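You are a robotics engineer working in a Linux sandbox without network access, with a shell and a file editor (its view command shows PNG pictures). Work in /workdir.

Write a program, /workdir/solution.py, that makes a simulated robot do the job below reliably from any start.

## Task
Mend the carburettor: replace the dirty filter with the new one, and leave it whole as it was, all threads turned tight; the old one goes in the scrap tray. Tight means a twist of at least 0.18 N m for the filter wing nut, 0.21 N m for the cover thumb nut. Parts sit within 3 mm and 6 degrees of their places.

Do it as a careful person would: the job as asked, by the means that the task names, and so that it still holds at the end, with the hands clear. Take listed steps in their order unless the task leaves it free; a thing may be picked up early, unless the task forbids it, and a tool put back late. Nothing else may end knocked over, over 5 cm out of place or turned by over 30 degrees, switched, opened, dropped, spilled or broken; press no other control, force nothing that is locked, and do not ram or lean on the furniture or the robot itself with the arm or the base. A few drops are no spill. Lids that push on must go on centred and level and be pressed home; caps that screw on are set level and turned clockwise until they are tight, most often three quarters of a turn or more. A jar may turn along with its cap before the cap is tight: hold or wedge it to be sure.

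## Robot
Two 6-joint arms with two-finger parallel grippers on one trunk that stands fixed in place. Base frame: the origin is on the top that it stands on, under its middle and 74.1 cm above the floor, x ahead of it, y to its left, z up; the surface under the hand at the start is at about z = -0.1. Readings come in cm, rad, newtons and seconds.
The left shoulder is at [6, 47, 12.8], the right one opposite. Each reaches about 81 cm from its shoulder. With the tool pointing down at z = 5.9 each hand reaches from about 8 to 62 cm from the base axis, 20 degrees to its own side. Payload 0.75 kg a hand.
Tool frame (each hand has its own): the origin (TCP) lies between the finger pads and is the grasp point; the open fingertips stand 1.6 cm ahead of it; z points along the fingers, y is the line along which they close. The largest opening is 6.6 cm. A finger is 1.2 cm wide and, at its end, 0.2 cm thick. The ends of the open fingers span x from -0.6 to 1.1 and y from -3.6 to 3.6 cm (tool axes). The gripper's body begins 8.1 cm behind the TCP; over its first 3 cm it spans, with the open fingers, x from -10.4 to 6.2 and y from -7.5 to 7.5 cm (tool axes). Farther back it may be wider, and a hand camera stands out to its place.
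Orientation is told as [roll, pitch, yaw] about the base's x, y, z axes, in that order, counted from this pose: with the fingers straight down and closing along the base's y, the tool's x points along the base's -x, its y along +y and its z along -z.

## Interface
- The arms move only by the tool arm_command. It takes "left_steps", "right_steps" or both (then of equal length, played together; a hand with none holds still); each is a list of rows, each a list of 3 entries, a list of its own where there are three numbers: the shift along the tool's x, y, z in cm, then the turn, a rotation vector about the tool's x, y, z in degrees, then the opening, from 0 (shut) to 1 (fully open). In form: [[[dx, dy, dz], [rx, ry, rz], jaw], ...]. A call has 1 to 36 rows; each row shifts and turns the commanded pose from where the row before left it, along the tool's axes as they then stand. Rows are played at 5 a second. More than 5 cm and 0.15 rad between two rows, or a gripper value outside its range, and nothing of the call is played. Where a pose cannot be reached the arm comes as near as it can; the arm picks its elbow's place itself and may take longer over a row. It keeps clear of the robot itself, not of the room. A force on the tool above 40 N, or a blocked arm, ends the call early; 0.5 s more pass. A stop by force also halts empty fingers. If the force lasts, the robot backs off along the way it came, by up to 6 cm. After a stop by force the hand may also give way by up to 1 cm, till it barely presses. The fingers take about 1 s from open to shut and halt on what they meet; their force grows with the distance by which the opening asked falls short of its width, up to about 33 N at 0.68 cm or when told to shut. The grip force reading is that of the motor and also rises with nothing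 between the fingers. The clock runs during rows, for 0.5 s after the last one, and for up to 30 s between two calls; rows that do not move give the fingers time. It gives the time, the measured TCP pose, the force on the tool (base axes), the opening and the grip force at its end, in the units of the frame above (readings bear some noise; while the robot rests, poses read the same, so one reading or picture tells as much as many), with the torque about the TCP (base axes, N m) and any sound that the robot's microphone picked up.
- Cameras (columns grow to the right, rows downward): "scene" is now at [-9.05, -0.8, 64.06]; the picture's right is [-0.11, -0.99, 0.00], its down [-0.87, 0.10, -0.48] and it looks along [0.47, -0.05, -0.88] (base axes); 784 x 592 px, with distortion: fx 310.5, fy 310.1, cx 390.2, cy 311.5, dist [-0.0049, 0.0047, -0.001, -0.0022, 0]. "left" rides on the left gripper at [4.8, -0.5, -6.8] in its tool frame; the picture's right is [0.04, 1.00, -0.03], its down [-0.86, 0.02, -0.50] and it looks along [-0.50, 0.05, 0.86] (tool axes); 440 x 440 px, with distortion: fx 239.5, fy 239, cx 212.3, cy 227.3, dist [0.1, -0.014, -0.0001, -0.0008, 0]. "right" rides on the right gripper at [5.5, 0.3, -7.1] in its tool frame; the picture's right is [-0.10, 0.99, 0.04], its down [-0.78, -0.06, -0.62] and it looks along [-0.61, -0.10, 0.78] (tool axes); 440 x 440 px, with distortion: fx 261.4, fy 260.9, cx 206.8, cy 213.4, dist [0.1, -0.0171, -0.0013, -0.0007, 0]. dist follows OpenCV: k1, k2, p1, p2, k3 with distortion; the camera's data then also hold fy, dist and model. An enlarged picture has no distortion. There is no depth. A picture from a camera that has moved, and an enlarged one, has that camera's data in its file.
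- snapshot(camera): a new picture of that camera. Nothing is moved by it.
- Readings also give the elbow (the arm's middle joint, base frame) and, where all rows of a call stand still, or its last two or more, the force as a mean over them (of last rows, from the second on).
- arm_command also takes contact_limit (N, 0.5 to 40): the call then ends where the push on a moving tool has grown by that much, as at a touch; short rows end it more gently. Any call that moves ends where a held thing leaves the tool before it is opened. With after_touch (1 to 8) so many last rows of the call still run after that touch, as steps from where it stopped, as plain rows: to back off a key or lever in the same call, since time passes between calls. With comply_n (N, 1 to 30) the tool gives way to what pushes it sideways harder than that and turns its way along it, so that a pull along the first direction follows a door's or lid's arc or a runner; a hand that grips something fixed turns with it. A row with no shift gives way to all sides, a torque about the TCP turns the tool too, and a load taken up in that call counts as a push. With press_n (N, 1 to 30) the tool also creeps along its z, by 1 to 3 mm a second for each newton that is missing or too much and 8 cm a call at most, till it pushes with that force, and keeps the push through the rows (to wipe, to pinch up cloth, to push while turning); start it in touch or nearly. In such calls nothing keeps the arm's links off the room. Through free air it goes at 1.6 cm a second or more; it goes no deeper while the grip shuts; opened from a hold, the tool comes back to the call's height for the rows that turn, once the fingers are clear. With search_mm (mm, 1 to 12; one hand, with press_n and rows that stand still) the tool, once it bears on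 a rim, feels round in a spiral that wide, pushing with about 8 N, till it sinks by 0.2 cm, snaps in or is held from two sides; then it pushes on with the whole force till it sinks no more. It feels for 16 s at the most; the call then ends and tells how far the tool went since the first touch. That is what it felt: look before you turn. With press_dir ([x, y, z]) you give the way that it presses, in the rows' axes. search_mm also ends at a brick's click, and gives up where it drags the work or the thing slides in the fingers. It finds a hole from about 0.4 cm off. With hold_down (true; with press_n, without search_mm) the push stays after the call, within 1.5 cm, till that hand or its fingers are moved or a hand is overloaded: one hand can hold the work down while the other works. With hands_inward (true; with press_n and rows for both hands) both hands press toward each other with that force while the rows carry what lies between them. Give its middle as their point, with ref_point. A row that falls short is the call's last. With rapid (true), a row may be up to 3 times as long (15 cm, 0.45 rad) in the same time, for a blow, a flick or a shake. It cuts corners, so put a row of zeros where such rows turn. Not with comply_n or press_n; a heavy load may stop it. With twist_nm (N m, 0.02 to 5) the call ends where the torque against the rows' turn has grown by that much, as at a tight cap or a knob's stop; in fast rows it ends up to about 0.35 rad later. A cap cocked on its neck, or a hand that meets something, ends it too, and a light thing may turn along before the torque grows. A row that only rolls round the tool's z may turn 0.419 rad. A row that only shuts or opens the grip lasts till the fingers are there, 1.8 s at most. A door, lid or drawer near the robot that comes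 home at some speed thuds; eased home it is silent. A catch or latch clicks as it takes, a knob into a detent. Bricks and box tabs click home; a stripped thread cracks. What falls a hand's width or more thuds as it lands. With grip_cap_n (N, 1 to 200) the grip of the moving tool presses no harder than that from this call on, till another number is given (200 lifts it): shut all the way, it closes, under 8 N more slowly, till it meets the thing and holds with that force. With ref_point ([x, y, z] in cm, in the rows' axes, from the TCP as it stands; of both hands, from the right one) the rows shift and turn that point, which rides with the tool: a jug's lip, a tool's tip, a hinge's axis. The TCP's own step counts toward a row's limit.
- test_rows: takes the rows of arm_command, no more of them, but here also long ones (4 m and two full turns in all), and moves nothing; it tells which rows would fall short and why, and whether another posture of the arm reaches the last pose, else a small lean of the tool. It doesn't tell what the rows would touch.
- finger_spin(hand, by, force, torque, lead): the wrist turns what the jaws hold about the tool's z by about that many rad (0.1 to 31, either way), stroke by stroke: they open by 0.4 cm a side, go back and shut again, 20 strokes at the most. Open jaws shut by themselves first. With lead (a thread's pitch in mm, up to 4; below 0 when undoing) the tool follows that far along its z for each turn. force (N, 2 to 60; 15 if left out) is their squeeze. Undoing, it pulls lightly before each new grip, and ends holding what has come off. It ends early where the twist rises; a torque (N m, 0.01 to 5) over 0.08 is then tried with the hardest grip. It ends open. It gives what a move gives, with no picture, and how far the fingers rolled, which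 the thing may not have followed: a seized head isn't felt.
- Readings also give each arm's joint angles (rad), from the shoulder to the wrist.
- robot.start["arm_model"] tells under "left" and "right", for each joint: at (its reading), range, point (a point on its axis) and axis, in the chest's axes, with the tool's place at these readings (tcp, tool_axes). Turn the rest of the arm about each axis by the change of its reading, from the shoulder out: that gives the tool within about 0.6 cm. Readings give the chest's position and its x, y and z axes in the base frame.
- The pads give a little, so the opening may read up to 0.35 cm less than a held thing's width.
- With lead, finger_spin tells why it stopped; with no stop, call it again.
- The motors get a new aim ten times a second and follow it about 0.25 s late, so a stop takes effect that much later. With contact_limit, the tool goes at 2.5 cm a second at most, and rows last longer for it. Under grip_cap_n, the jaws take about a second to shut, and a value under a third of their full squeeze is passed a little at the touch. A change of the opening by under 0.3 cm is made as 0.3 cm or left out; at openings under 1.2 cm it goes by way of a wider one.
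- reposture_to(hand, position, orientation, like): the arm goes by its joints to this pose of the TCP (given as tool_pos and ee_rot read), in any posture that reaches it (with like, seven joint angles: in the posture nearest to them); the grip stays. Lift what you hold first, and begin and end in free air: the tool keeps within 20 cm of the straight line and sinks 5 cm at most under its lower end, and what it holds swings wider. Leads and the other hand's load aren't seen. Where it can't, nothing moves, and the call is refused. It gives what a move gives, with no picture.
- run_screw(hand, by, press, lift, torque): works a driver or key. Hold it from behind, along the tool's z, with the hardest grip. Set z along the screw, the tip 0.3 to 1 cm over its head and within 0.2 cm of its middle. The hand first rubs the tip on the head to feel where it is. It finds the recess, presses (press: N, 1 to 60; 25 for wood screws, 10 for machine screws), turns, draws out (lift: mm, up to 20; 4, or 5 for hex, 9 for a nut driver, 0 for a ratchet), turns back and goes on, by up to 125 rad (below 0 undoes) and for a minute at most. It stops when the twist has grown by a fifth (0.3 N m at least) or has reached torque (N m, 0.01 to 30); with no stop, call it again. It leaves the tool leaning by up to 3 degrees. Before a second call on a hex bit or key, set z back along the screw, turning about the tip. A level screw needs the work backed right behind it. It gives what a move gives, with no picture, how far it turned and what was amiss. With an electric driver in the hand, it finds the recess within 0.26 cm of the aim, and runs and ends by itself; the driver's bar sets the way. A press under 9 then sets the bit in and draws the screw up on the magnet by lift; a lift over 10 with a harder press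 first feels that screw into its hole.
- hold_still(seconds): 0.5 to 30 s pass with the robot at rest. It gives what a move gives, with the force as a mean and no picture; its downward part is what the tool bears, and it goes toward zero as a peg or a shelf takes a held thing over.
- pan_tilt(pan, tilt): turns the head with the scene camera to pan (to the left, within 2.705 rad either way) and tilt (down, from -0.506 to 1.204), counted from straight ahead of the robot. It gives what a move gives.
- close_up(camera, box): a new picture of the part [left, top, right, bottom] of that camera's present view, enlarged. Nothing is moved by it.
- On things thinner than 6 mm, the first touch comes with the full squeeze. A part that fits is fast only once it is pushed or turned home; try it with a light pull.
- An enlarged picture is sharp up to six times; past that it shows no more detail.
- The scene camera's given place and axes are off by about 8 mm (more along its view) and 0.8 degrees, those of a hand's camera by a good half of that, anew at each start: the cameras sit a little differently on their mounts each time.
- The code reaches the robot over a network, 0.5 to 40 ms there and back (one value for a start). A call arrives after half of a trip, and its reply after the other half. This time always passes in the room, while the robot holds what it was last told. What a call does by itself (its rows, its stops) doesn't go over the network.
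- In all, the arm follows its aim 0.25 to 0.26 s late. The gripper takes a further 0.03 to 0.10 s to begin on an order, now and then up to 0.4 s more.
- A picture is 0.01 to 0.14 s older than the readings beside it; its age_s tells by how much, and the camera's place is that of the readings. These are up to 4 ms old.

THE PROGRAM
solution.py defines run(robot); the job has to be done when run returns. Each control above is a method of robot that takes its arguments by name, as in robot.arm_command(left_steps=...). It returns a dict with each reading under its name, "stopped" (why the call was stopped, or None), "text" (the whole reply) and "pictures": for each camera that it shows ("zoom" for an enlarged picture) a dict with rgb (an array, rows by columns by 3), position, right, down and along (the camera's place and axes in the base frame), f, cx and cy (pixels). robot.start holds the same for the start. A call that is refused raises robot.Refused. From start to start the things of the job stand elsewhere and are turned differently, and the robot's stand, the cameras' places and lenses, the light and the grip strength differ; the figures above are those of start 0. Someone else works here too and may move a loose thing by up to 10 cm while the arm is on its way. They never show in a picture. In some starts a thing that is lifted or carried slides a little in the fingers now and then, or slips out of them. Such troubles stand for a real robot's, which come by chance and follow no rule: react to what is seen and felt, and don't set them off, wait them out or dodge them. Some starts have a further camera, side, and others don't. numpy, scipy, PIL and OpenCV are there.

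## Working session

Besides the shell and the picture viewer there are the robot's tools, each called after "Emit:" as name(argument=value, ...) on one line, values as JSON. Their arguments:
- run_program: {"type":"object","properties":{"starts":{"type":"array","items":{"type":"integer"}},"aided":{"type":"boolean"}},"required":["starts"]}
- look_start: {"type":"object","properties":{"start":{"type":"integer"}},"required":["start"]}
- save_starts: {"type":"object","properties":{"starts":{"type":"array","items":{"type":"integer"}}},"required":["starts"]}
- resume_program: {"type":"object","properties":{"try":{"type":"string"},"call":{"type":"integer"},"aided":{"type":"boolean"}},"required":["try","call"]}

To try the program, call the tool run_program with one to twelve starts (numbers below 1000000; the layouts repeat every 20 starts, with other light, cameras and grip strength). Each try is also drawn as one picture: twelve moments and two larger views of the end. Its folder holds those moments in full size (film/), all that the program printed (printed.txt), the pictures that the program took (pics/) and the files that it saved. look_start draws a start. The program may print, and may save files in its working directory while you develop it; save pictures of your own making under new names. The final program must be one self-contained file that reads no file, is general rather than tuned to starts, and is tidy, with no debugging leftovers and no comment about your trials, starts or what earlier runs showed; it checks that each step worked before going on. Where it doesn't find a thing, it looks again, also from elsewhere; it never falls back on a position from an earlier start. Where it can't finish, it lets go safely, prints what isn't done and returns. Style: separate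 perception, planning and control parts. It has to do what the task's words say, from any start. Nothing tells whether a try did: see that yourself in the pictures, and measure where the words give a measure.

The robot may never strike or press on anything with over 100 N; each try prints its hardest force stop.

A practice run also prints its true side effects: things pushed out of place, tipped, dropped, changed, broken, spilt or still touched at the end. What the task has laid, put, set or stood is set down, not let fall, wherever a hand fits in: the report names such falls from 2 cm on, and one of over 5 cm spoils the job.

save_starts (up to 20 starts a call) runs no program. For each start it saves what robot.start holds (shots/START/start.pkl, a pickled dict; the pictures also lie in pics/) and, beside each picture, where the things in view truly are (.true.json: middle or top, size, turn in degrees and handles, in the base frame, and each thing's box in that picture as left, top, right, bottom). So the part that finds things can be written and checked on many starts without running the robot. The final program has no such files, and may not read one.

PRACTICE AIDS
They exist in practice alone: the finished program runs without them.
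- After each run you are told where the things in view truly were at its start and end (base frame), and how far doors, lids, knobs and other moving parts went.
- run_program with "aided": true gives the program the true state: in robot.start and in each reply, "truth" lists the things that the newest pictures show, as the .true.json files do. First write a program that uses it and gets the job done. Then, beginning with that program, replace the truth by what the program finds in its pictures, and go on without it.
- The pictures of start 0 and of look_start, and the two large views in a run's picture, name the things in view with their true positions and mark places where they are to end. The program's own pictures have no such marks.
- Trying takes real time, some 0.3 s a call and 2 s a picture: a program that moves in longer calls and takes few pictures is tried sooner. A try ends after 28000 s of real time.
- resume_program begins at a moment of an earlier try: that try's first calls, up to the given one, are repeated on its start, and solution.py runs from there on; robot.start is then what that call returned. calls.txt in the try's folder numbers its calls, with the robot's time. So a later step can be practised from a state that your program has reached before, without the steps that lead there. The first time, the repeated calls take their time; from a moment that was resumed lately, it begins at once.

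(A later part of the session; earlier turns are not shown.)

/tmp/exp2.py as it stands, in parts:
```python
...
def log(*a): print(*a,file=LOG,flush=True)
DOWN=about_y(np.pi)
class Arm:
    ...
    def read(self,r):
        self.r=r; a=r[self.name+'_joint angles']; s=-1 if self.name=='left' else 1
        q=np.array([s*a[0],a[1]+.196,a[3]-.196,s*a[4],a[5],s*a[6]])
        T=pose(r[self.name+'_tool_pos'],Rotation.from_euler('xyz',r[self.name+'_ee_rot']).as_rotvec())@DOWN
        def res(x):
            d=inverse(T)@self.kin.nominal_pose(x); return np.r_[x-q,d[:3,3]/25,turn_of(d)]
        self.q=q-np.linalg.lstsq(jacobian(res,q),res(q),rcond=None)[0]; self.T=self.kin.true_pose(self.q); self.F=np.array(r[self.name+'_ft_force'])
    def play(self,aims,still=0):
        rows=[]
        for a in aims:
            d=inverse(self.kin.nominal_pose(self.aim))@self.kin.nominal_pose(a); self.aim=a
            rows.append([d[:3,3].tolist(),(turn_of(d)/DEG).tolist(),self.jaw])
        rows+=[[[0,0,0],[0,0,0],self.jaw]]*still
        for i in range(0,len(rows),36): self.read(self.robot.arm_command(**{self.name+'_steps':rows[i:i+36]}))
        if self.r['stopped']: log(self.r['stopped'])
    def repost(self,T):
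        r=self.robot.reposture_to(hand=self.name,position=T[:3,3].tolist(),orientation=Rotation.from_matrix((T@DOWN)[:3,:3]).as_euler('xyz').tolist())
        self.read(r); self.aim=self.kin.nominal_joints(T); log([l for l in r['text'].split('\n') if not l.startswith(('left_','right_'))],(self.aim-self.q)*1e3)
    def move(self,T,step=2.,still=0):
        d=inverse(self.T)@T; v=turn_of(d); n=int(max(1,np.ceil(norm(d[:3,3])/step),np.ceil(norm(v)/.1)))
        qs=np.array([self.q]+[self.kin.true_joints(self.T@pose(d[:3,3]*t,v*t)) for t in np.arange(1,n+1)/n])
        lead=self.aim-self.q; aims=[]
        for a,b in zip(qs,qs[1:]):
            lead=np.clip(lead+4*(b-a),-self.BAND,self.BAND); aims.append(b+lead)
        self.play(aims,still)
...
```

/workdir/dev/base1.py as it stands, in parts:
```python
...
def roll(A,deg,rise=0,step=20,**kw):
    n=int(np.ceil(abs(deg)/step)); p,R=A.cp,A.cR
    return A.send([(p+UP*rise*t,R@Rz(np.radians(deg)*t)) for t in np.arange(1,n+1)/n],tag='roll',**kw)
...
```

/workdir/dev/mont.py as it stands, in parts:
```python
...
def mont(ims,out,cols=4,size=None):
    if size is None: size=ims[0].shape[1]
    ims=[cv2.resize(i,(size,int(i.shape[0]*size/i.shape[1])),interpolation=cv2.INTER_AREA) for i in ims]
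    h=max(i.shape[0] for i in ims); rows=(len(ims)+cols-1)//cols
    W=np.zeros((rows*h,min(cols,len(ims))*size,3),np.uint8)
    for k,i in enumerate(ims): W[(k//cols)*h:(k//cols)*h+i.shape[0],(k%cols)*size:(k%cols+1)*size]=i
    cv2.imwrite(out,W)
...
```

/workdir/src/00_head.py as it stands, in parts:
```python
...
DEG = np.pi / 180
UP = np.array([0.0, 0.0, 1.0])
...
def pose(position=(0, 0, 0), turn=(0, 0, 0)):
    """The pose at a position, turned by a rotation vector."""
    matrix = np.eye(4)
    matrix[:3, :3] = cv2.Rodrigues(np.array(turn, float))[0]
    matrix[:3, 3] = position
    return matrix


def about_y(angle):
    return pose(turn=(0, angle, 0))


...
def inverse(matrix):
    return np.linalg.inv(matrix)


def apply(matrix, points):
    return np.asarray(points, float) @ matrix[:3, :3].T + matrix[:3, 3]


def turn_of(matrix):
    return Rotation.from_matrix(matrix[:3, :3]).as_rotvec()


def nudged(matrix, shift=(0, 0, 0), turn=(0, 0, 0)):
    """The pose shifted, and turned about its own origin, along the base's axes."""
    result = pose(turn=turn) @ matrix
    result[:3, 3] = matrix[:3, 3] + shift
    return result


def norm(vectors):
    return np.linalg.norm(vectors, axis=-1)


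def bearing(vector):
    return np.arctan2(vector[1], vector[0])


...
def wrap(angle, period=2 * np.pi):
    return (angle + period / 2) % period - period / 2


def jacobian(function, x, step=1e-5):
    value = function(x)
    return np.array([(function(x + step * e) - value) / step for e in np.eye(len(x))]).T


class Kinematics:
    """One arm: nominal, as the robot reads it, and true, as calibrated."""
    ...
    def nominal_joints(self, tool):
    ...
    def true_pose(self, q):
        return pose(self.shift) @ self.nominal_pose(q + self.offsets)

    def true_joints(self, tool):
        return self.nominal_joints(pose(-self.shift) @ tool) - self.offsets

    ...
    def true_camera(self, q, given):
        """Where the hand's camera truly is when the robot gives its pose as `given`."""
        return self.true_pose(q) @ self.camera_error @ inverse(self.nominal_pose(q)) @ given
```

View /tmp/a.png

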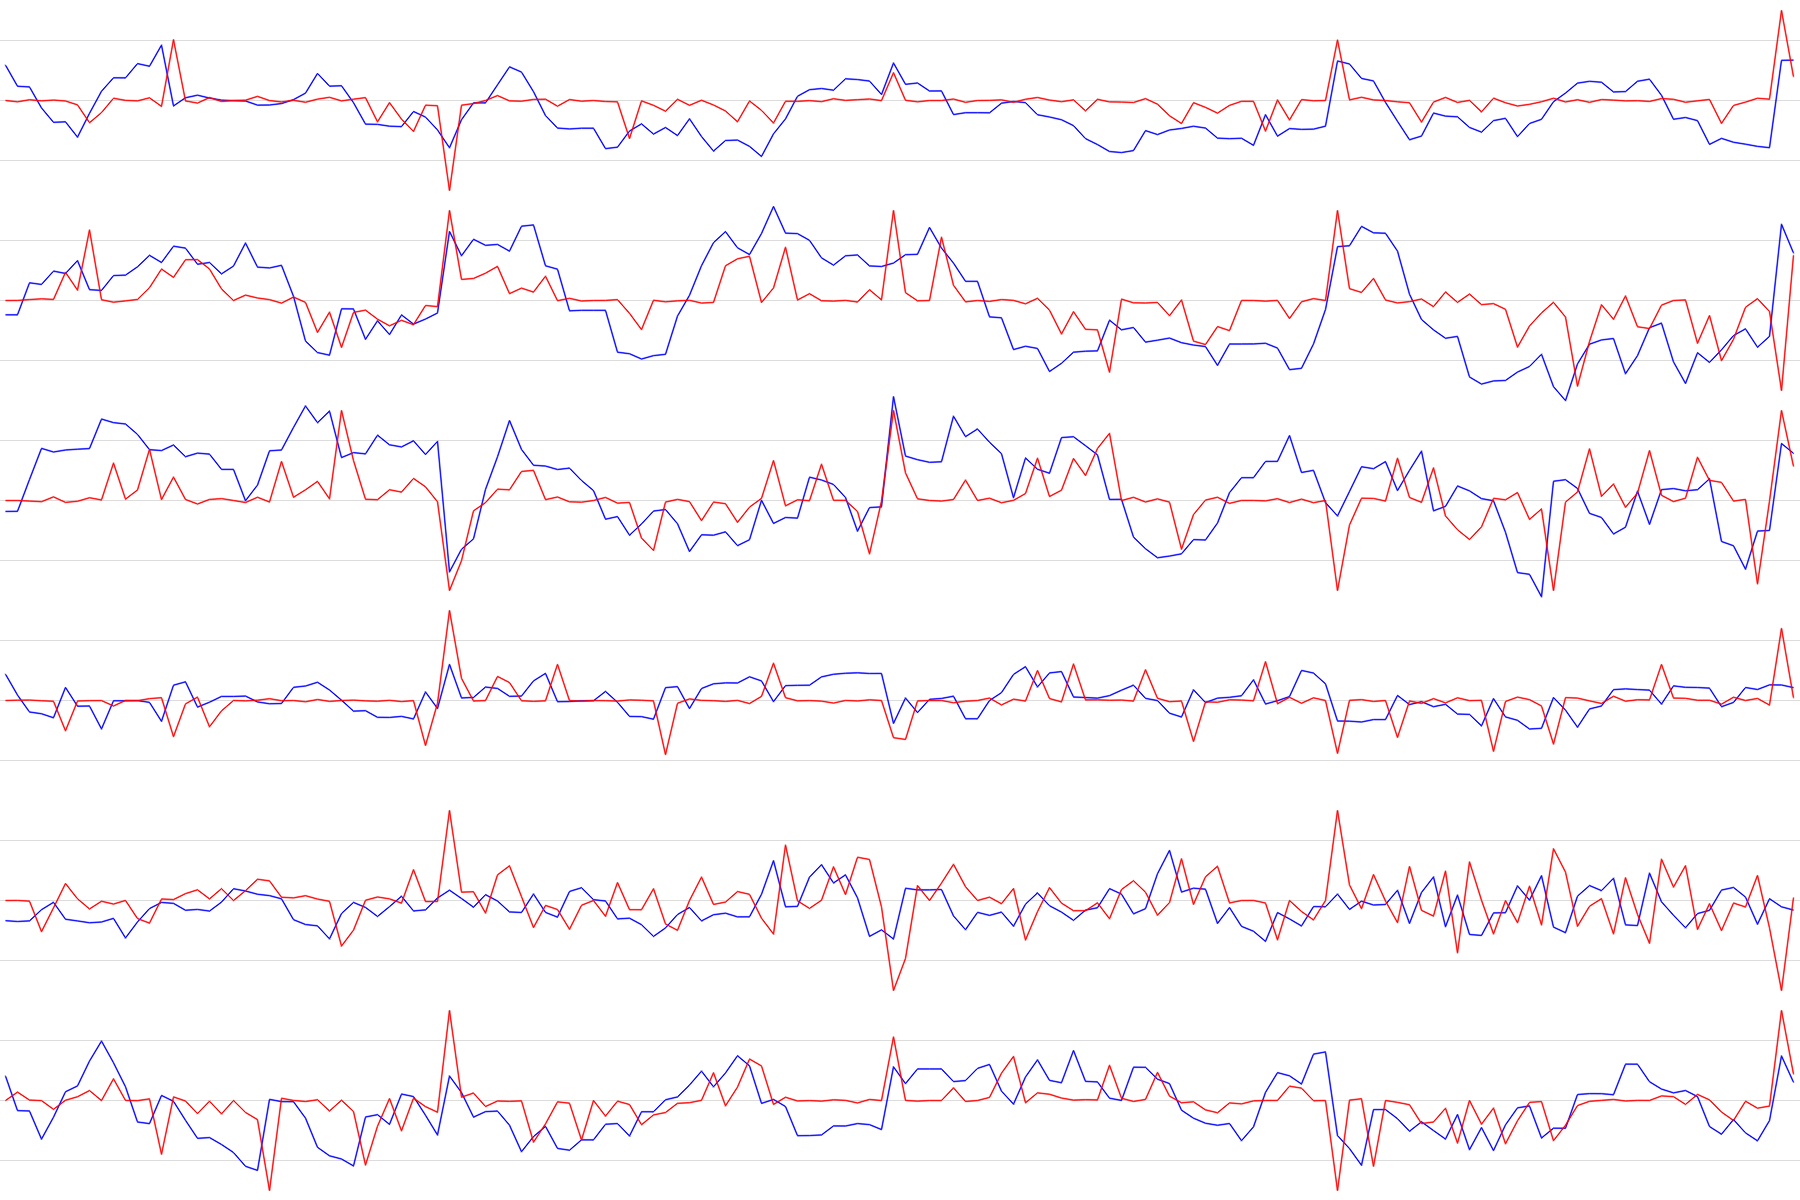

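```bash
cd /workdir && python - <<'E'
s=open('/tmp/exp.py').read()
s=s[:s.index('    def move')]+'''
    BAND=np.array([4.5,8.5,6,0,0,3.5])*1e-3
    def sag(self,q):
        u,f=np.sin(q[1]),np.sin(q[1]+q[2]); return np.array([0,-13*u-10*f,-12.3*f,0,0,0])*1e-3
    def effort(self): return self.aim-self.sag(self.q)-self.q
    def move(self,T,step=2.,still=0):
        d=inverse(self.T)@T; v=turn_of(d); n=int(max(1,np.ceil(norm(d[:3,3])/step),np.ceil(norm(v)/.1)))
        qs=np.array([self.q]+[self.kin.true_joints(self.T@pose(d[:3,3]*t,v*t)) for t in np.arange(1,n+1)/n])
        lead=self.effort(); aims=[]; B=np.array([5,10,8,1,1,5])*1e-3
        for a,b in zip(qs,qs[1:]):
            lead=np.clip(lead+4*(b-a),-B,B); aims.append(b+lead+self.sag(b))
        self.play(aims,still); self.qe=(qs[-1]-self.q)*np.sign(qs[-1]-qs[-2])*1e3
    def settle(self,T,tol=.04,ztol=.12,kick=0,back=1,pre=1,sign=-1):
        goal=self.kin.true_joints(T); out=[]
        for i in range(15):
            e=T[:3,3]-self.T[:3,3]; out.append(f'{e[0]*10:.1f},{e[1]*10:.1f}/{e[2]*10:.1f}')
            if norm(e[:2])<tol and abs(e[2])<ztol: break
            J=jacobian(lambda q:self.kin.true_pose(q)[:3,3],self.q)
            dq=np.where(abs(goal-self.q)>np.array([5,8,0,0,0,25])*1e-3,goal-self.q,0); dq[2:5]=0
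            rest=e-J@dq
            if abs(rest[2])>ztol: dq[2]=rest[2]/J[2,2]
            w=np.linalg.solve(J[:2,3:5],(e-J@dq)[:2]); dq[3:5]=np.where(abs(w)*20>.65*tol,w,0)
            s=np.sign(dq); lead=self.effort()
            lead=np.where(s==0,lead*[.7,.7,.7,1,1,.7],s*np.maximum(s*lead-.4*abs(dq),self.BAND))
            if kick: lead[3:5]=np.where(s[3:5]==0,lead[3:5]*.5,lead[3:5]*.5)
            aim=self.q+dq+lead+self.sag(self.q)
            k=np.zeros(6); k[3:5]=sign*s[3:5]*kick*(abs(dq[3:5])<.005)
            self.play([aim+k]*pre+[aim+k*t for t in np.arange(back)[::-1]/back] if k.any() else [aim])
        log(i,f'tilt {np.arccos(min(1,T[:3,2]@self.T[:3,2]))/DEG:.2f}',' '.join(out)); return i
def down(A,p): return pose(p,bearing(np.array(p)-A.kin.shoulder)*UP)@DOWN
def run(robot):
    A=Arm(robot,'left');B=Arm(robot,'right')
    B.repost(down(B,[30,-47,28])); A.repost(down(A,[30,47,28]))
    rng=np.random.default_rng(0)
    P=np.array([48,48,21.]); A.move(down(A,P)); QE=[]
    for kw in (dict(),dict(kick=.01),dict(kick=.01,sign=1),dict(kick=.012,back=3,pre=2)):
        log(kw); n=[]
        for i in range(12):
            T=down(A,P+rng.normal(size=3)*1.5); A.move(T,step=.7); QE.append(A.qe); n.append(A.settle(T,**kw))
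        log('mean',kw,np.mean(n),n)
    log('mean qe',np.mean(QE,0),np.std(QE,0))
'''
open('/tmp/exp2.py','w').write(s)
E
cat src/00_head.py /tmp/exp2.py > solution.py
```

```text
(no output)
```

Emit:
run_program(starts=[0,7], aided=true)

```text
start 0: the program ran to its end; ended at 394 s after 374 calls; force stops 0; side effects: none; picture: runs/019_start0/film.png
truly, at the start (base frame, cm): new filter middle [17.5, 2.0, 2.8], turned 49.0 degrees; filter cover middle [30.7, 7.7, 13.3], turned -93.0 degrees; cover thumb nut middle [30.7, 7.7, 18.8], turned 178.0 degrees; scrap tray top [23.3, -22.6, 0.3], turned -91.0 degrees; leaflet middle [47.5, 7.2, 13.2], turned -96.0 degrees; scrap tray middle [23.3, -22.6, 1.5], turned -91.0 degrees
truly, at the end (base frame, cm): new filter middle [17.5, 2.0, 2.8], turned 49.0 degrees; filter cover middle [30.7, 7.7, 13.3], turned -93.0 degrees; cover thumb nut middle [30.7, 7.7, 18.8], turned 178.0 degrees; scrap tray top [23.3, -22.6, 0.3], turned -91.0 degrees; scrap tray middle [23.3, -22.6, 1.5], turned -91.0 degrees; leaflet middle [47.5, 7.2, 13.2], turned -96.0 degrees

start 7: the program ran to its end; ended at 355 s after 331 calls; force stops 0; side effects: none; picture: runs/019_start7/film.png
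truly, at the start (base frame, cm): new filter middle [24.2, 3.3, 2.1], turned -90.0 degrees; filter cover middle [29.1, 12.2, 12.6], turned -83.0 degrees; cover thumb nut middle [29.1, 12.2, 18.1], turned 156.0 degrees; scrap tray top [27.5, -18.4, -0.4], turned -79.0 degrees; scrap tray middle [27.5, -18.4, 0.8], turned -79.0 degrees; leaflet middle [56.8, 2.7, 12.5], turned -89.0 degrees
truly, at the end (base frame, cm): new filter middle [24.2, 3.3, 2.1], turned -90.0 degrees; filter cover middle [29.1, 12.2, 12.6], turned -83.0 degrees; cover thumb nut middle [29.1, 12.2, 18.1], turned 156.0 degrees; scrap tray top [27.5, -18.4, -0.4], turned -79.0 degrees; scrap tray middle [27.5, -18.4, 0.8], turned -79.0 degrees
```

```bash
cd /workdir; cat runs/019_start0/log.txt | cut -c1-200 | awk 'NR%2==0'; grep -E 'mean' runs/019_start*/log.txt
```

```text
['clock: 4.0', 'chest position: [-0.01, -0.0, 12.8]', 'chest axes: [[1.0, 0.0, 0.0], [0.0, 1.0, 0.0], [0.0, 0.0, 1.0]]', 'head pan, tilt: [-0.115, 1.073]'] [  8.95 -14.27  -0.72  -2.01  -3.88   8.8 ]
14 tilt 0.20 -0.5,-1.0/-0.1 -0.7,-0.8/-0.1 -0.7,-0.8/-0.1 0.9,0.7/-0.1 0.9,-0.1/-0.2 -0.7,0.3/-0.3 -0.7,0.3/-0.3 0.7,-0.7/-0.1 -0.5,-0.4/-0.0 -0.5,-0.3/-0.0 -0.5,-0.3/-0.0 -0.5,-0.3/-0.0 1.4,-0.1/-0.2
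2 tilt 0.36 -0.3,-0.4/-0.9 -1.1,-0.5/-0.6 -0.2,-0.2/-0.9
14 tilt 0.41 0.3,0.6/-1.0 -0.4,0.0/-0.5 -0.5,0.0/-0.5 -0.5,0.3/-0.5 0.6,-0.5/-0.5 0.5,-0.5/-0.6 0.5,-0.5/-0.6 -0.7,-0.1/-0.5 -0.7,-0.1/-0.5 0.8,-0.1/-0.7 0.8,-0.1/-0.7 -0.5,0.4/-0.5 -0.4,-0.2/-0.5 -0.
1 tilt 0.15 -1.1,0.5/-1.1 -0.2,-0.1/-1.0
0 tilt 0.11 -0.3,-0.0/-0.2
0 tilt 0.21 -0.0,-0.1/0.2
mean {} 5.25 [14, 14, 2, 0, 14, 5, 1, 9, 0, 1, 0, 3]
3 tilt 0.31 -0.8,-0.0/-0.0 0.2,0.4/0.3 0.2,0.4/0.3 0.0,-0.1/0.2
6 tilt 0.42 -1.3,0.2/0.5 -0.3,0.1/1.7 0.4,-0.5/-0.6 0.2,-0.1/-2.1 -1.2,-0.1/-0.1 0.8,0.2/0.1 -0.2,-0.1/0.9
3 tilt 0.11 0.6,-0.5/-0.0 -0.7,0.4/-0.8 -1.0,0.5/-0.8 0.1,0.1/-0.8
12 tilt 0.15 0.1,1.4/0.7 0.6,-0.1/0.1 0.6,-0.2/0.1 -0.9,-0.3/0.2 0.1,-0.4/0.4 0.5,-0.1/0.2 0.5,-0.1/0.2 0.4,-0.1/0.3 0.4,-0.1/0.3 0.4,-0.1/0.4 0.4,-0.1/0.4 0.4,-0.1/0.4 0.3,-0.1/0.4
4 tilt 0.34 -1.8,0.5/1.5 -0.8,0.2/-0.1 0.1,-0.1/-1.3 0.3,-0.1/-1.4 -0.2,-0.1/-1.0
4 tilt 0.12 0.2,1.0/0.7 -0.8,0.1/-0.3 -1.4,0.3/-0.3 -0.1,0.6/-0.1 -0.1,-0.0/0.0
mean {'kick': 0.01} 5.166666666666667 [3, 7, 6, 5, 3, 2, 12, 3, 4, 2, 4, 11]
13 tilt 0.59 0.5,0.6/0.5 -2.1,0.2/0.5 -1.6,0.2/0.4 -1.4,0.3/0.4 -1.3,-0.6/0.6 -1.1,0.6/0.5 -0.8,-0.3/0.5 1.7,0.6/0.4 -1.0,-1.4/1.2 -0.7,0.4/1.2 -0.0,0.3/1.3 0.3,-0.3/0.8 -1.3,0.6/0.8 0.2,-0.3/0.7
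14 tilt 0.30 -0.4,0.3/1.5 -1.2,-0.0/0.4 -1.1,-0.0/0.5 -1.1,-0.0/0.5 -1.4,-0.1/0.4 -0.7,0.1/0.5 0.3,0.4/0.4 -1.3,-1.1/0.5 -0.4,0.8/0.5 0.1,-1.0/1.0 0.0,-0.8/1.0 -0.3,1.3/0.8 -1.4,0.7/1.1 -0.9,-0.6/1.6 
10 tilt 0.33 0.2,1.5/1.3 0.3,0.6/-0.3 -0.5,-1.0/-0.2 -0.5,0.5/-0.3 0.5,-0.4/-0.8 -0.5,0.1/-0.8 1.2,0.2/-1.1 1.2,0.3/-1.1 1.2,0.0/-1.1 0.5,0.3/-0.9 -0.1,-0.2/-1.0
2 tilt 0.42 -1.3,0.5/1.6 -0.5,-1.1/-0.9 0.1,0.2/-1.0
2 tilt 0.51 0.3,0.2/1.8 -0.5,0.7/0.5 0.2,0.1/0.3
1 tilt 0.41 0.1,0.9/1.5 -0.1,0.3/-0.8
mean {'kick': 0.01, 'sign': 1} 5.5 [13, 2, 14, 1, 10, 12, 2, 5, 2, 2, 1, 2]
4 tilt 0.69 -0.4,1.4/2.3 -0.4,1.0/0.5 -1.1,0.5/0.2 -0.4,0.1/0.2 0.1,-0.2/0.2
4 tilt 0.59 -1.0,2.1/3.3 -0.7,0.3/1.1 -0.7,1.2/0.7 -0.6,-0.7/1.0 0.2,-0.1/0.1
12 tilt 0.14 -0.3,0.6/1.1 -0.2,-0.0/1.9 0.3,-0.7/0.3 -1.4,-0.4/-0.2 -0.4,-0.7/-0.3 -1.6,-0.7/-0.1 -0.4,-1.5/-0.1 -1.2,0.4/-0.1 0.7,0.5/-0.2 -0.1,0.7/-0.2 -1.0,-0.0/-0.2 -1.0,-0.0/-0.2 -0.4,0.2/-0.4
7 tilt 0.49 -0.7,1.5/2.2 -0.2,-1.2/-0.6 -0.8,-0.7/-0.6 -0.5,-0.7/-0.7 -0.8,-0.9/-0.6 -0.9,0.4/-0.7 -0.8,0.4/-0.2 -0.1,0.2/-0.1
12 tilt 0.15 0.8,0.3/2.4 -1.7,0.4/-1.2 -0.4,0.8/-1.0 -0.7,-0.2/-1.0 -1.5,-0.4/-1.9 0.4,-1.1/2.1 0.6,-0.6/0.9 0.1,-0.6/0.5 -0.1,-0.7/0.4 -0.3,-0.6/0.5 -0.8,-0.6/0.7 -0.5,-1.1/0.6 -0.4,0.0/0.7
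14 tilt 0.79 -1.6,1.1/2.2 -0.3,1.2/0.9 -0.8,-0.6/0.7 -0.5,-0.5/0.7 -0.5,-0.3/0.7 -1.5,-0.1/0.7 -1.5,-0.1/0.7 -0.9,0.1/0.7 -1.5,-0.3/1.1 -1.5,-0.2/1.1 0.5,0.0/0.9 -0.3,0.3/1.0 -1.1,-0.1/1.1 -1.1,-0.1/1
mean {'kick': 0.012, 'back': 3, 'pre': 2} 10.25 [4, 7, 4, 14, 12, 14, 7, 7, 12, 14, 14, 14]
runs/019_start0/log.txt:mean {} 5.25 [14, 14, 2, 0, 14, 5, 1, 9, 0, 1, 0, 3]
runs/019_start0/log.txt:mean {'kick': 0.01} 5.166666666666667 [3, 7, 6, 5, 3, 2, 12, 3, 4, 2, 4, 11]
runs/019_start0/log.txt:mean {'kick': 0.01, 'sign': 1} 5.5 [13, 2, 14, 1, 10, 12, 2, 5, 2, 2, 1, 2]
runs/019_start0/log.txt:mean {'kick': 0.012, 'back': 3, 'pre': 2} 10.25 [4, 7, 4, 14, 12, 14, 7, 7, 12, 14, 14, 14]
runs/019_start0/log.txt:mean qe [0.48 1.28 1.32 0.8  1.33 0.06] [2.68 3.1  4.66 2.54 4.26 2.2 ]
runs/019_start7/log.txt:mean {} 6.416666666666667 [14, 11, 5, 5, 0, 1, 8, 4, 12, 14, 0, 3]
runs/019_start7/log.txt:mean {'kick': 0.01} 5.5 [4, 1, 0, 2, 14, 4, 14, 1, 2, 2, 13, 9]
runs/019_start7/log.txt:mean {'kick': 0.01, 'sign': 1} 5.833333333333333 [1, 14, 7, 3, 1, 14, 1, 14, 8, 2, 1, 4]
runs/019_start7/log.txt:mean {'kick': 0.012, 'back': 3, 'pre': 2} 5.0 [3, 3, 2, 3, 2, 6, 5, 5, 14, 10, 1, 6]
runs/019_start7/log.txt:mean qe [1.01 1.05 1.26 0.83 0.14 0.01] [2.6  6.21 7.49 1.78 4.74 2.53]
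```

```bash
cd /workdir; grep -n -B2 -A3 -E 'measured one' runs/015_start0/log.txt | cut -c1-330 | head -50; grep -n -A22 'twist' runs/015_start0/log.txt | cut -c1-170 | tail -30
```

```text
140-([31.3, 7.5, 14.6], -98.0, 1)
141-   truth left []
142:search t=797.4 p=[30.76  7.62 18.  ] z=[ 1.78 -0.99] yaw=-59 e=[-0.68 -0.14 -1.37] F=[0.0, 0.2, 1.6] Mz=0.0 gap=3.82 gf=19.7 stopped in row 5 (left hand): it sank and bears again, or is held from two sides; the commanded pose is now the measured one the left tool went since the first touch: [-0.41, 0.05, -1.36]
143-([30.8, 7.6, 13.3], -101.0, 0)
144-grip   t=798.3 p=[30.78  7.63 18.  ] z=[ 1.82 -0.96] yaw=-59 e=[0.02 0.01 0.  ] F=[-0.8, 0.8, -0.6] Mz=0.02 gap=6.59 gf=0.0  
145-([30.8, 7.6, 13.3], -101.0, 0)
--
322-roll   t=988.9 p=[30.73  7.58 19.86] z=[0.04 1.4 ] yaw=102 e=[ 0.1  -0.08 -0.03] F=[0.1, 0.1, -1.5] Mz=-0.07 gap=5.29 gf=0.1  
323-grip   t=990.4 p=[30.69  7.67 19.86] z=[-0.07  1.61] yaw=102 e=[ 0.07  0.01 -0.03] F=[2.0, -2.4, 0.2] Mz=-0.05 gap=2.93 gf=22.4  
324:roll   t=993.8 p=[30.6   7.68 19.84] z=[-0.16  1.7 ] yaw=15 e=[-0.02  0.02  0.04] F=[0.7, -1.1, 0.5] Mz=-0.46 gap=2.88 gf=21.2 stopped in row 10 (left hand): the torque grew by the amount asked; the commanded pose is now the measured one 
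325-([30.7, 7.7, 18.7], -54.0, 0)
326-grip   t=994.9 p=[30.57  7.71 19.84] z=[-0.27  1.83] yaw=15 e=[-0.03  0.03  0.  ] F=[-2.1, 4.2, -1.6] Mz=-0.11 gap=5.29 gf=0.1  
327-roll   t=996.2 p=[30.59  7.68 19.84] z=[-0.2   1.72] yaw=-56 e=[-0.01  0.    0.  ] F=[1.3, -2.3, 1.9] Mz=0.08 gap=5.29 gf=0.1  
--
342-settle t=1008.8 p=[31.33  8.61 19.87] z=[-0.19  2.86] yaw=-124 e=[0.72 0.92 0.05] F=[2.2, 1.9, 6.6] Mz=0.52 gap=2.7 gf=25.8  
343-settle t=1009.6 p=[31.69  8.86 19.89] z=[0.03 3.15] yaw=-130 e=[1.07 1.17 0.08] F=[-1.8, 9.1, 0.2] Mz=0.01 gap=2.21 gf=8.9  
344:settle t=1011.1 p=[32.51  9.   19.89] z=[1.01 2.57] yaw=-134 e=[1.88 1.3  0.08] F=[1.0, 0.1, -0.4] Mz=-0.08 gap=0.0 gf=0.0 stopped in row 1 (left hand): the held thing left the tool; the commanded pose is now the measured one 
345:settle t=1011.5 p=[32.48  9.02 19.89] z=[0.94 2.67] yaw=-134 e=[-0.03  0.02  0.  ] F=[-0.5, 1.1, -0.5] Mz=0.13 gap=0.0 gf=0.6 stopped in row 1 (left hand): the held thing left the tool; the commanded pose is now the measured one 
346-settle t=1012.2 p=[32.47  9.04 19.89] z=[0.95 2.73] yaw=-139 e=[-0.01  0.02  0.  ] F=[-0.5, 0.1, -0.8] Mz=0.06 gap=0.0 gf=0.2  
347-settle t=1012.9 p=[32.5   9.03 19.89] z=[0.92 2.67] yaw=-144 e=[0.02 0.01 0.  ] F=[1.5, -3.2, 1.8] Mz=0.13 gap=0.0 gf=0.0  
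348-settle t=1013.7 p=[32.53  9.02 19.89] z=[1.09 2.65] yaw=-149 e=[0.05 0.   0.  ] F=[1.7, -2.8, 1.0] Mz=0.11 gap=0.0 gf=0.4  
```

```bash
cd /workdir && cat > src/10_shapes.py <<'E'


# ======================================================================================
# Models: shapes of the things
# ======================================================================================

def lathe(*profile, sides=40):
    """Corners of a body of revolution from (radius, height) pairs."""
    angles = np.arange(sides) * 2 * np.pi / sides
    return np.array([(r * np.cos(a), r * np.sin(a), z) for r, z in profile for a in angles])


def cylinder(radius, bottom, top, sides=40):
    return lathe((radius, bottom), (radius, top), sides=sides)


def slab(outline, thickness):
    """Corners of an outline in the x-z plane, thickened along y."""
    return np.array([(x, side * thickness / 2, z) for x, z in outline for side in (-1, 1)])


def rectangle(length, width, height):
    return np.array([(x * length / 2, y * width / 2, height) for x, y in ((1, 1), (-1, 1), (-1, -1), (1, -1))])


class Solid:
    """A convex body, with a colour if it has a dependable one."""

    def __init__(self, corners, colour=None):
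        hull = ConvexHull(corners)
        self.corners, self.colour = corners, colour
        self.planes = np.unique(hull.equations.round(6), axis=0)
        self.edges = []
        for face, neighbours in enumerate(hull.neighbors):
            for opposite, other in enumerate(neighbours):
                a, b = hull.equations[[face, other], :3]
                if face < other and a @ b < 1 - 1e-6:
                    start, end = corners[np.delete(hull.simplices[face], opposite)]
                    self.edges.append((start, end, a, b, a @ b < 0.75, 1.0))

    def entry(self, eye, rays):
        """At what multiple of each ray it enters the body; infinite if it misses."""
        along = rays @ self.planes[:, :3].T + 1e-12
        crossing = -(self.planes[:, :3] @ eye + self.planes[:, 3] + 0.02) / along
        enter = np.where(along < 0, crossing, 0).max(axis=1)
        leave = np.where(along > 0, crossing, np.inf).min(axis=1)
        return np.where(enter < leave, enter, np.inf)


def mark(loop, facing=1, weight=3.0):
    """Edges of a closed line, such as a hole's rim, on an upper or a lower face."""
    return [(a, b, facing * UP, facing * UP, True, weight) for a, b in zip(loop, np.roll(loop, 1, axis=0))]


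class Shape:
    """A thing made of solids; its origin is the middle of its foot.

    `period` is the turn about its axis after which it looks the same, 0 if it is round.
    """

    def __init__(self, solids, marks=(), period=0.0):
        self.solids, self.period = solids, period
        edges = [edge for solid in solids for edge in solid.edges] + list(marks)
        self.starts, self.ends, self.faces_a, self.faces_b, self.sharp, self.weights = map(np.array, zip(*edges))
        self.corners = np.vstack([solid.corners for solid in solids])
        low, high = self.corners.min(axis=0), self.corners.max(axis=0)
        self.middle, self.size, self.height = (low + high) / 2, (high - low).max(), high[2]

    def entries(self, eye, points):
        return np.array([solid.entry(eye, points - eye) for solid in self.solids])

    def hides(self, eye, points):
        return self.entries(eye, points).min(axis=0) < 1

    def outline(self, eye, count):
        """Points and directions of the edges that are seen from the eye."""
        front_a = np.sum((eye - self.starts) * self.faces_a, axis=1) > 0
        front_b = np.sum((eye - self.starts) * self.faces_b, axis=1) > 0
        drawn = (front_a != front_b) | (self.sharp & front_a)
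        starts, spans = self.starts[drawn], (self.ends - self.starts)[drawn]
        lengths = self.weights[drawn] * norm(np.cross(starts - eye, spans)) / norm(starts - eye) ** 2
        spread = np.interp((np.arange(count) + 0.5) / count * lengths.sum(),
                           np.r_[0, np.cumsum(lengths)], np.arange(len(lengths) + 1))
        index = spread.astype(int)
        points = starts[index] + (spread - index)[:, None] * spans[index]
        seen = ~self.hides(eye, points)
        return points[seen], spans[index][seen]

    def patches(self, eye):
        """For each colour, surface points of that colour that are seen from the eye."""
        patches = {}
        for index, solid in enumerate(self.solids):
            if solid.colour:
                picks = solid.corners[np.arange(24) * 37 % len(solid.corners)]
                middle = solid.corners.mean(axis=0)
                inside = middle + np.linspace(0.3, 0.85, 24)[:, None] * (picks - middle)
                entries = self.entries(eye, inside)
                first = entries.argmin(axis=0) == index
                if first.sum() >= 3:
                    patches[solid.colour] = eye + (inside - eye)[first] * entries[index, first, None]
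        return patches


SEAT_HEIGHT, FILTER_HEIGHT, COVER_HEIGHT, STUD_HEIGHT = 8.8, 5.8, 9.2, 18.7


def thumb_nut_solid(foot=0.0):
    return Solid(lathe((1.4, 0), (1.6, 0.2), (1.6, 1.45), (1.47, 1.6), sides=10) + foot * UP, "dark")


def brass_ring(height, facing=1):
    return mark(lathe((0.525, height)), facing) + mark(lathe((0.325, height)), facing, 1.5)


def cover_solids(foot=0.0):
    return [Solid(lathe((4.3, 0), (4.3, 6.6), (4.2, 7.0), (3.9, 7.3), (2.0, 7.6)) + foot * UP, "red"),
            Solid(lathe((2.0, 7.6), (2.0, 9.1), (1.9, COVER_HEIGHT)) + foot * UP)]


def filter_shape(colour):
    return Shape([Solid(cylinder(2.8, 0, 0.4)), Solid(cylinder(2.72, 0.3, 5.5), colour),
                  Solid(cylinder(2.8, 5.4, FILTER_HEIGHT))], mark(lathe((0.43, FILTER_HEIGHT)), weight=5.0))


def wing_nut_shape():
    wing = slab([(0.6, 0.1), (0.9, 0.1), (1.7, 0.7), (1.9, 1.25), (1.8, 1.6), (1.4, 1.7), (1.0, 1.5), (0.6, 0.9)], 0.32)
    return Shape([Solid(cylinder(0.8, 0, 0.8)), Solid(wing), Solid(wing * (-1, 1, 1))],
                 mark(lathe((0.425, 0.8))) + mark(lathe((0.425, 0)), -1), period=np.pi)


def fingers_shape(gap):
    """The two fingers in the tool's frame, a little oversized, as they hide things from the camera."""
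    sections = ((1.85, -0.8, 0.8, 0.5), (-3.0, -2.1, 2.2, 2.4), (-6.0, -2.9, 3.6, 2.8))
    finger = np.array([(x, gap / 2 + y, z) for z, left, right, thick in sections
                       for x in (left, right) for y in (-0.15, thick)])
    return Shape([Solid(finger), Solid(finger * (1, -1, 1))])


DISH = Solid(cylinder(4.75, 8.4, 9.4))
CARBURETTOR = Shape([DISH, *cover_solids(SEAT_HEIGHT), thumb_nut_solid(18.05)], brass_ring(19.65), period=36 * DEG)
TRAY = Shape([Solid(np.vstack([rectangle(13, 11, 0), rectangle(13, 11, 3.2)]), "blue")],
             mark(rectangle(12, 10, 3.2), weight=0.5), period=np.pi)
LEAFLET = Shape([Solid(slab([(0, 0.3), (15, 26.3), (0.1, 0.3)], 42))], period=2 * np.pi)


@dataclass(frozen=True)
class Part:
    """A loose part and how it is held."""
    name: str
    shape: Shape
    seat: float          # height of its foot over the table when it is fitted
    grip_height: float   # height of the finger pads over its foot
    grip_width: float
    grip_force: float
    pitch: float = 0.0   # of its thread, if it is a nut


THUMB_NUT = Part("thumb nut", Shape([thumb_nut_solid()], brass_ring(1.6) + brass_ring(0, -1), period=36 * DEG),
                 SEAT_HEIGHT + COVER_HEIGHT, 1.0, 2.95, 30, pitch=0.1)
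WING_NUT = Part("wing nut", wing_nut_shape(), SEAT_HEIGHT + FILTER_HEIGHT, 0.75, 1.45, 30, pitch=0.125)
COVER = Part("cover", Shape(cover_solids(), mark(lathe((0.37, COVER_HEIGHT)), weight=5.0)), SEAT_HEIGHT, 8.65, 3.9, 28)
DIRTY_FILTER = Part("dirty filter", filter_shape("dark"), SEAT_HEIGHT, 4.6, 5.5, 18)
NEW_FILTER = Part("new filter", filter_shape("yellow"), SEAT_HEIGHT, 4.6, 5.5, 18)
E
cat > src/20_perception.py <<'E'


# ======================================================================================
# Perception: shapes fitted to pictures
# ======================================================================================

HUES = {"red": (0, 24), "yellow": (42, 17), "blue": (215, 28)}
STANDING = (2.0, 2.0, 0.1, 0.2 * DEG, 0.2 * DEG, 20 * DEG)
ROUGHLY_STANDING = (2.0, 2.0, 1.0, 4 * DEG, 4 * DEG, 20 * DEG)


def given_pose(data):
    """The pose that the robot gives for a picture's camera."""
    axes = np.array([data["right"], data["down"], data["along"]]).T
    return pose(data["position"], Rotation.from_matrix(axes).as_rotvec())


class Picture:
    """An undistorted picture with its camera's pose and what stands in front of the lens."""

    def __init__(self, data, camera, fingers=None, tool=None):
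        self.rgb = data["rgb"].astype(np.float32)
        self.focal, self.centre = data["f"], np.array([data["cx"], data["cy"]])
        self.given, self.camera, self.eye = given_pose(data), camera, camera[:3, 3]
        self.fingers, self.tool = fingers, tool
        self.maps = {}

    def project(self, points, camera=None):
        camera = self.camera if camera is None else camera
        local = (points - camera[:3, 3]) @ camera[:3, :3]
        return local[..., :2] / np.maximum(local[..., 2:], 0.1) * self.focal + self.centre

    def pixels_per_cm(self, point):
        return self.focal / max((point - self.eye) @ self.camera[:3, 2], 1.0)

    def shows(self, points):
        pixels = self.project(points)
        inside = np.all((pixels > 2) & (pixels < np.array(self.rgb.shape[1::-1]) - 3), axis=1)
        if self.fingers is None:
            return inside
        to_tool = inverse(self.tool)
        return inside & ~self.fingers.hides(apply(to_tool, self.eye), apply(to_tool, points))

    def edge_map(self, blur):
        """Twice the edges' angle at each pixel as a complex number; its size nears 1 at a clear edge."""
        blur = 1.3 ** round(np.log(max(blur, 0.7)) / np.log(1.3))
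        if blur not in self.maps:
            dy, dx = np.gradient(cv2.GaussianBlur(self.rgb, (0, 0), blur) * blur, axis=(0, 1))
            doubled = np.sum((dx + 1j * dy) ** 2, axis=2)
            self.maps[blur] = np.pad(doubled / (np.abs(doubled) + 40), 1).astype(np.complex64)
        return self.maps[blur]

    def colour_map(self, colour):
        if colour not in self.maps:
            smooth = cv2.GaussianBlur(self.rgb, (0, 0), 1.0)
            hue, saturation, value = cv2.split(cv2.cvtColor(smooth, cv2.COLOR_RGB2HSV))
            if colour == "dark":
                found = value < 0.6 * np.percentile(value, 85)
            else:
                middle, spread = HUES[colour]
                found = (np.abs(wrap(hue - middle, 360)) < spread) & (saturation > 0.38) & (value > 25)
            self.maps[colour] = np.pad(found, 1)
        return self.maps[colour]

    def sample(self, padded_map, points):
        pixels = np.clip(self.project(points) + 1.5, 0, np.array(padded_map.shape[::-1]) - 1).astype(np.int32)
        return padded_map[pixels[..., 1], pixels[..., 0]]

    def outline(self, shape, place, count):
        """The shape's edge points that show here, their normals in the picture, and their share of all."""
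        points, spans = shape.outline(apply(inverse(place), self.eye), count)
        shown = self.shows(apply(place, points))
        points, spans = points[shown], spans[shown]
        along = self.project(apply(place, points + 0.01 * spans)) - self.project(apply(place, points))
        return points, along[:, ::-1] * (1, -1) / (norm(along)[:, None] + 1e-12), shown.mean()


@dataclass
class Sighting:
    """Where a shape was seen, how well it fits, and the edge points that say so."""
    place: np.ndarray
    score: float
    picture: Picture
    points: np.ndarray
    normals: np.ndarray
    pixels: np.ndarray

    def misfit(self, place, camera=None):
        return np.sum((self.picture.project(apply(place, self.points), camera) - self.pixels) * self.normals, axis=1)


def likeness(picture, shape, place, shifts, blur_cm, count):
    """How well the shape's edges and colours match the picture at each shift from the place, up to 1."""
    points, normals, share = picture.outline(shape, place, count)
    if share < 0.25 or len(points) < 8:
        return np.zeros(len(shifts))
    edges = picture.edge_map(blur_cm * picture.pixels_per_cm(apply(place, shape.middle)))
    expected = (normals[:, 0] - 1j * normals[:, 1]) ** 2
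    score = (picture.sample(edges, apply(place, points) + shifts[:, None]) @ expected).real / len(points)
    for colour, patch in shape.patches(apply(inverse(place), picture.eye)).items():
        patch = apply(place, patch)
        patch = patch[picture.shows(patch)]
        if len(patch) >= 3:
            coloured = picture.sample(picture.colour_map(colour), patch + shifts[:, None]).mean(axis=1)
            score *= np.minimum(0.3 + coloured, 1)
    return score * min(0.5 + share, 1)


def match_edges(picture, shape, place, reach):
    """Pair the shape's edge points with the picture's best edge within `reach` pixels across them."""
    points, normals, _ = picture.outline(shape, place, 260)
    pixels = picture.project(apply(place, points))
    if len(points) == 0:
        return points, normals, pixels
    across = np.arange(-reach - 2, reach + 2.1, 0.5)
    along = np.arange(-2, 3)[:, None, None] * normals[:, ::-1] * (1, -1)
    grid = ((pixels + along)[:, :, None] + across[:, None] * normals[:, None]).astype(np.float32)
    profiles = np.mean([cv2.remap(picture.rgb, g, None, cv2.INTER_LINEAR, borderMode=cv2.BORDER_REPLICATE)
                        for g in grid], axis=0)
    slopes = norm(profiles[:, 4:] - profiles[:, :-4])
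    before, here, after, across = slopes[:, :-2], slopes[:, 1:-1], slopes[:, 2:], across[3:-3]
    merit = (here >= before) & (here > after)
    best = np.arange(len(points)), (merit * here / (here + 25) * np.exp(-(across / reach) ** 2)).argmax(axis=1)
    clear = merit[best] & (here[best] > 5)
    fraction = (after - before)[best] / (4 * (2 * here - before - after)[best] + 1e-6)
    pixels = pixels + (across[best[1]] + fraction)[:, None] * normals
    return points[clear], normals[clear], pixels[clear]


def refine(picture, shape, guess, freedom, slack):
    """Fit the shape's pose to the edges near the guess; `freedom` is how far each coordinate may go."""
    pivot = pose(shape.middle)
    scale = picture.pixels_per_cm(apply(guess, shape.middle))

    def placed(x):
        return nudged(guess @ pivot, *np.split(x * freedom, 2)) @ inverse(pivot)

    x = np.zeros(6)
    for reach in np.maximum(slack * scale * np.array([1.0, 0.7, 0.45, 0.25, 0.15]), 2.5):
        sighting = Sighting(guess, 0.0, picture, *match_edges(picture, shape, placed(x), reach))
        if len(sighting.points) < 15:
            return sighting
        slope = jacobian(lambda v: sighting.misfit(placed(v)), x)
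        for _ in range(5):
            misfit = sighting.misfit(placed(x))
            weighted = slope.T / (1 + (misfit / (0.25 * reach)) ** 2) / reach ** 2
            x = x - np.linalg.solve(weighted @ slope + np.eye(6), weighted @ misfit + x)
    score = likeness(picture, shape, placed(x), np.zeros((1, 3)), slack / 8, 200)[0]
    return replace(sighting, place=placed(x), score=score)


def spins(shape, place, step):
    """The place turned about the vertical in all the ways that look different."""
    upright = abs(place[2, 2]) > 0.99
    period = shape.period if upright else 2 * np.pi
    count = int(np.ceil(period * min(shape.size / 2 / step, 7))) or 1
    return [nudged(place, turn=period * i / count * UP) for i in range(count)]


def locate(picture, shape, guess, radius, freedom=STANDING, step=None, heights=(0.0,), turned=True, allowed=None):
    """The best sighting of the shape within `radius` of the guess, or None.

    `allowed` may tell for an array of foot positions which of them are possible.
    """
    step = step or min(shape.size, 16) / 24
    tile = min(radius, 0.12 * norm(guess[:3, 3] - picture.eye))
    ticks = np.arange(-np.ceil(tile / step), np.ceil(tile / step) + 1) * step
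    shifts = np.array(list(itertools.product(ticks, ticks, heights)))
    ticks = np.arange(-round(radius / tile / 2 - 1e-6), round(radius / tile / 2 - 1e-6) + 1) * 2 * tile
    candidates = []
    for x, y in itertools.product(ticks, ticks):
        centre = nudged(guess, (x, y, 0))
        usable = shifts[norm(shifts[:, :2] + (x, y)) <= radius + step]
        if allowed:
            usable = usable[allowed(centre[:3, 3] + usable)]
        for place in (spins(shape, centre, step) if turned else [centre]) if len(usable) else ():
            scores = likeness(picture, shape, place, usable, 0.5 * step, 90)
            candidates.append((scores.max(), nudged(place, usable[scores.argmax()])))
    candidates.sort(key=lambda candidate: -candidate[0])
    sightings = [refine(picture, shape, place, np.array(freedom), 1.5 * step)
                 for score, place in candidates[:5] if score > max(0.1, 0.75 * candidates[0][0])]
    return max(sightings, key=lambda sighting: sighting.score, default=None)
E
cat > dev/off.py <<'E'
# offline helpers: library + picture loading + overlays
import glob,os,sys,json,pickle,time
for _f in sorted(glob.glob('/workdir/src/*.py')): exec(compile(open(_f).read(),_f,'exec'))
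np.set_printoptions(precision=2,suppress=True,linewidth=200)
sys.path.insert(0,'/workdir/dev'); from mont import mont
def load(path):
    d=json.load(open(path+'.json')); d['rgb']=cv2.imread(path+'.png')[...,::-1].copy(); return d
def overlay(pic,items,text='',up=1):
    im=cv2.resize((255*(pic.rgb[...,::-1]/255)**.8).astype(np.uint8),None,fx=up,fy=up)
    for shape,place,*c in items:
        P,N,_=pic.outline(shape,place,260)
        for u in pic.project(apply(place,P)): cv2.circle(im,tuple((((u+.5)*up-.5)*16).astype(int)),14,c[0] if c else (0,255,0),-1,cv2.LINE_AA,4)
    cv2.putText(im,text,(4,im.shape[0]-8),0,.55*im.shape[1]/440,(0,255,255),2); return im
E
cat > /tmp/t.py <<'E'
exec(open('/workdir/dev/off.py').read())
s=pickle.load(open('shots/0/start.pkl','rb'))
T0=pose(s['left_tool_pos'],Rotation.from_euler('xyz',s['left_ee_rot']).as_rotvec())@about_y(np.pi)
mount=inverse(T0)@given_pose(s['pictures']['left'])
K=Kinematics(np.array([6,47,12.8])); K.offsets=np.radians([.92,.2,-.24,-3.04,-1.86,0]); K.shift=np.array([-.73,.32,0])
ims=[]
for f,shape,g,gap in [('007/021',CARBURETTOR,(30.7,7.7,-.1),6.6),('007/034',CARBURETTOR,(30.7,7.7,-.1),4.6),('009/116',THUMB_NUT.shape,(27,25,0),6.6),('009/110',THUMB_NUT.shape,(27,25,0),2.9),('009/173',COVER.shape,(15,22,0),6.6),('009/167',COVER.shape,(15,22,0),3.9),('011/362',WING_NUT.shape,(30,33,0),6.6),('009/185',WING_NUT.shape,(30.7,7.7,14.5),6.6),('011/368',DIRTY_FILTER.shape,(30.7,7.7,8.7),6.6)]:
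    d=load('runs/%s_start0/pics/%s_zoom'%tuple(f.split('/'))); q=K.nominal_joints(given_pose(d)@inverse(mount))
    pic=Picture(d,K.true_camera(q,given_pose(d)),fingers_shape(gap),K.true_pose(q))
    t=time.time(); r=locate(pic,shape,pose(g),2.5,ROUGHLY_STANDING,step=.25 if shape is CARBURETTOR else None)
    print(f,r.score,r.place[:3,3],r.place[:2,2]/DEG,time.time()-t,np.median(abs(r.misfit(r.place))))
    ims.append(overlay(pic,[(shape,r.place)],f'{f} {r.score:.2f}',1.3))
mont(ims,'/tmp/m.png',3)
E
python /tmp/t.py
```

```text
007/021 0.8187969741396778 [30.47  7.5  -0.55] [ 0.15 -0.2 ] 0.10091209411621094 0.4809403846453335
007/034 0.8059647986639678 [30.73  7.23 -0.61] [-0.58  0.58] 0.10024785995483398 0.49196022533696343
009/116 0.7262244440426582 [26.84 24.25 -0.45] [-1.16  0.87] 0.13727235794067383 0.4150049319926382
009/110 0.7803203850515763 [26.95 24.33 -0.47] [-0.77  0.16] 0.11602663993835449 0.3563455885160241
009/173 0.8582679198878094 [14.93 21.11 -0.46] [ 0.23 -0.47] 0.03495192527770996 0.43489518343182426
009/167 0.8059154469302796 [14.98 21.01 -0.6 ] [ 0.33 -0.69] 0.060742855072021484 0.44149539751521527
011/362 0.6779552410077538 [29.95 32.48 -0.51] [-0.21  0.21] 0.18825292587280273 0.22531203845821204
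009/185 0.4850514560795428 [30.51  7.42 13.88] [-0.35  0.32] 0.19100737571716309 0.31462738885187763
011/368 0.7038332969221248 [30.51  7.41  8.08] [ 0.01 -0.07] 0.0319826602935791 0.592248969481602
```

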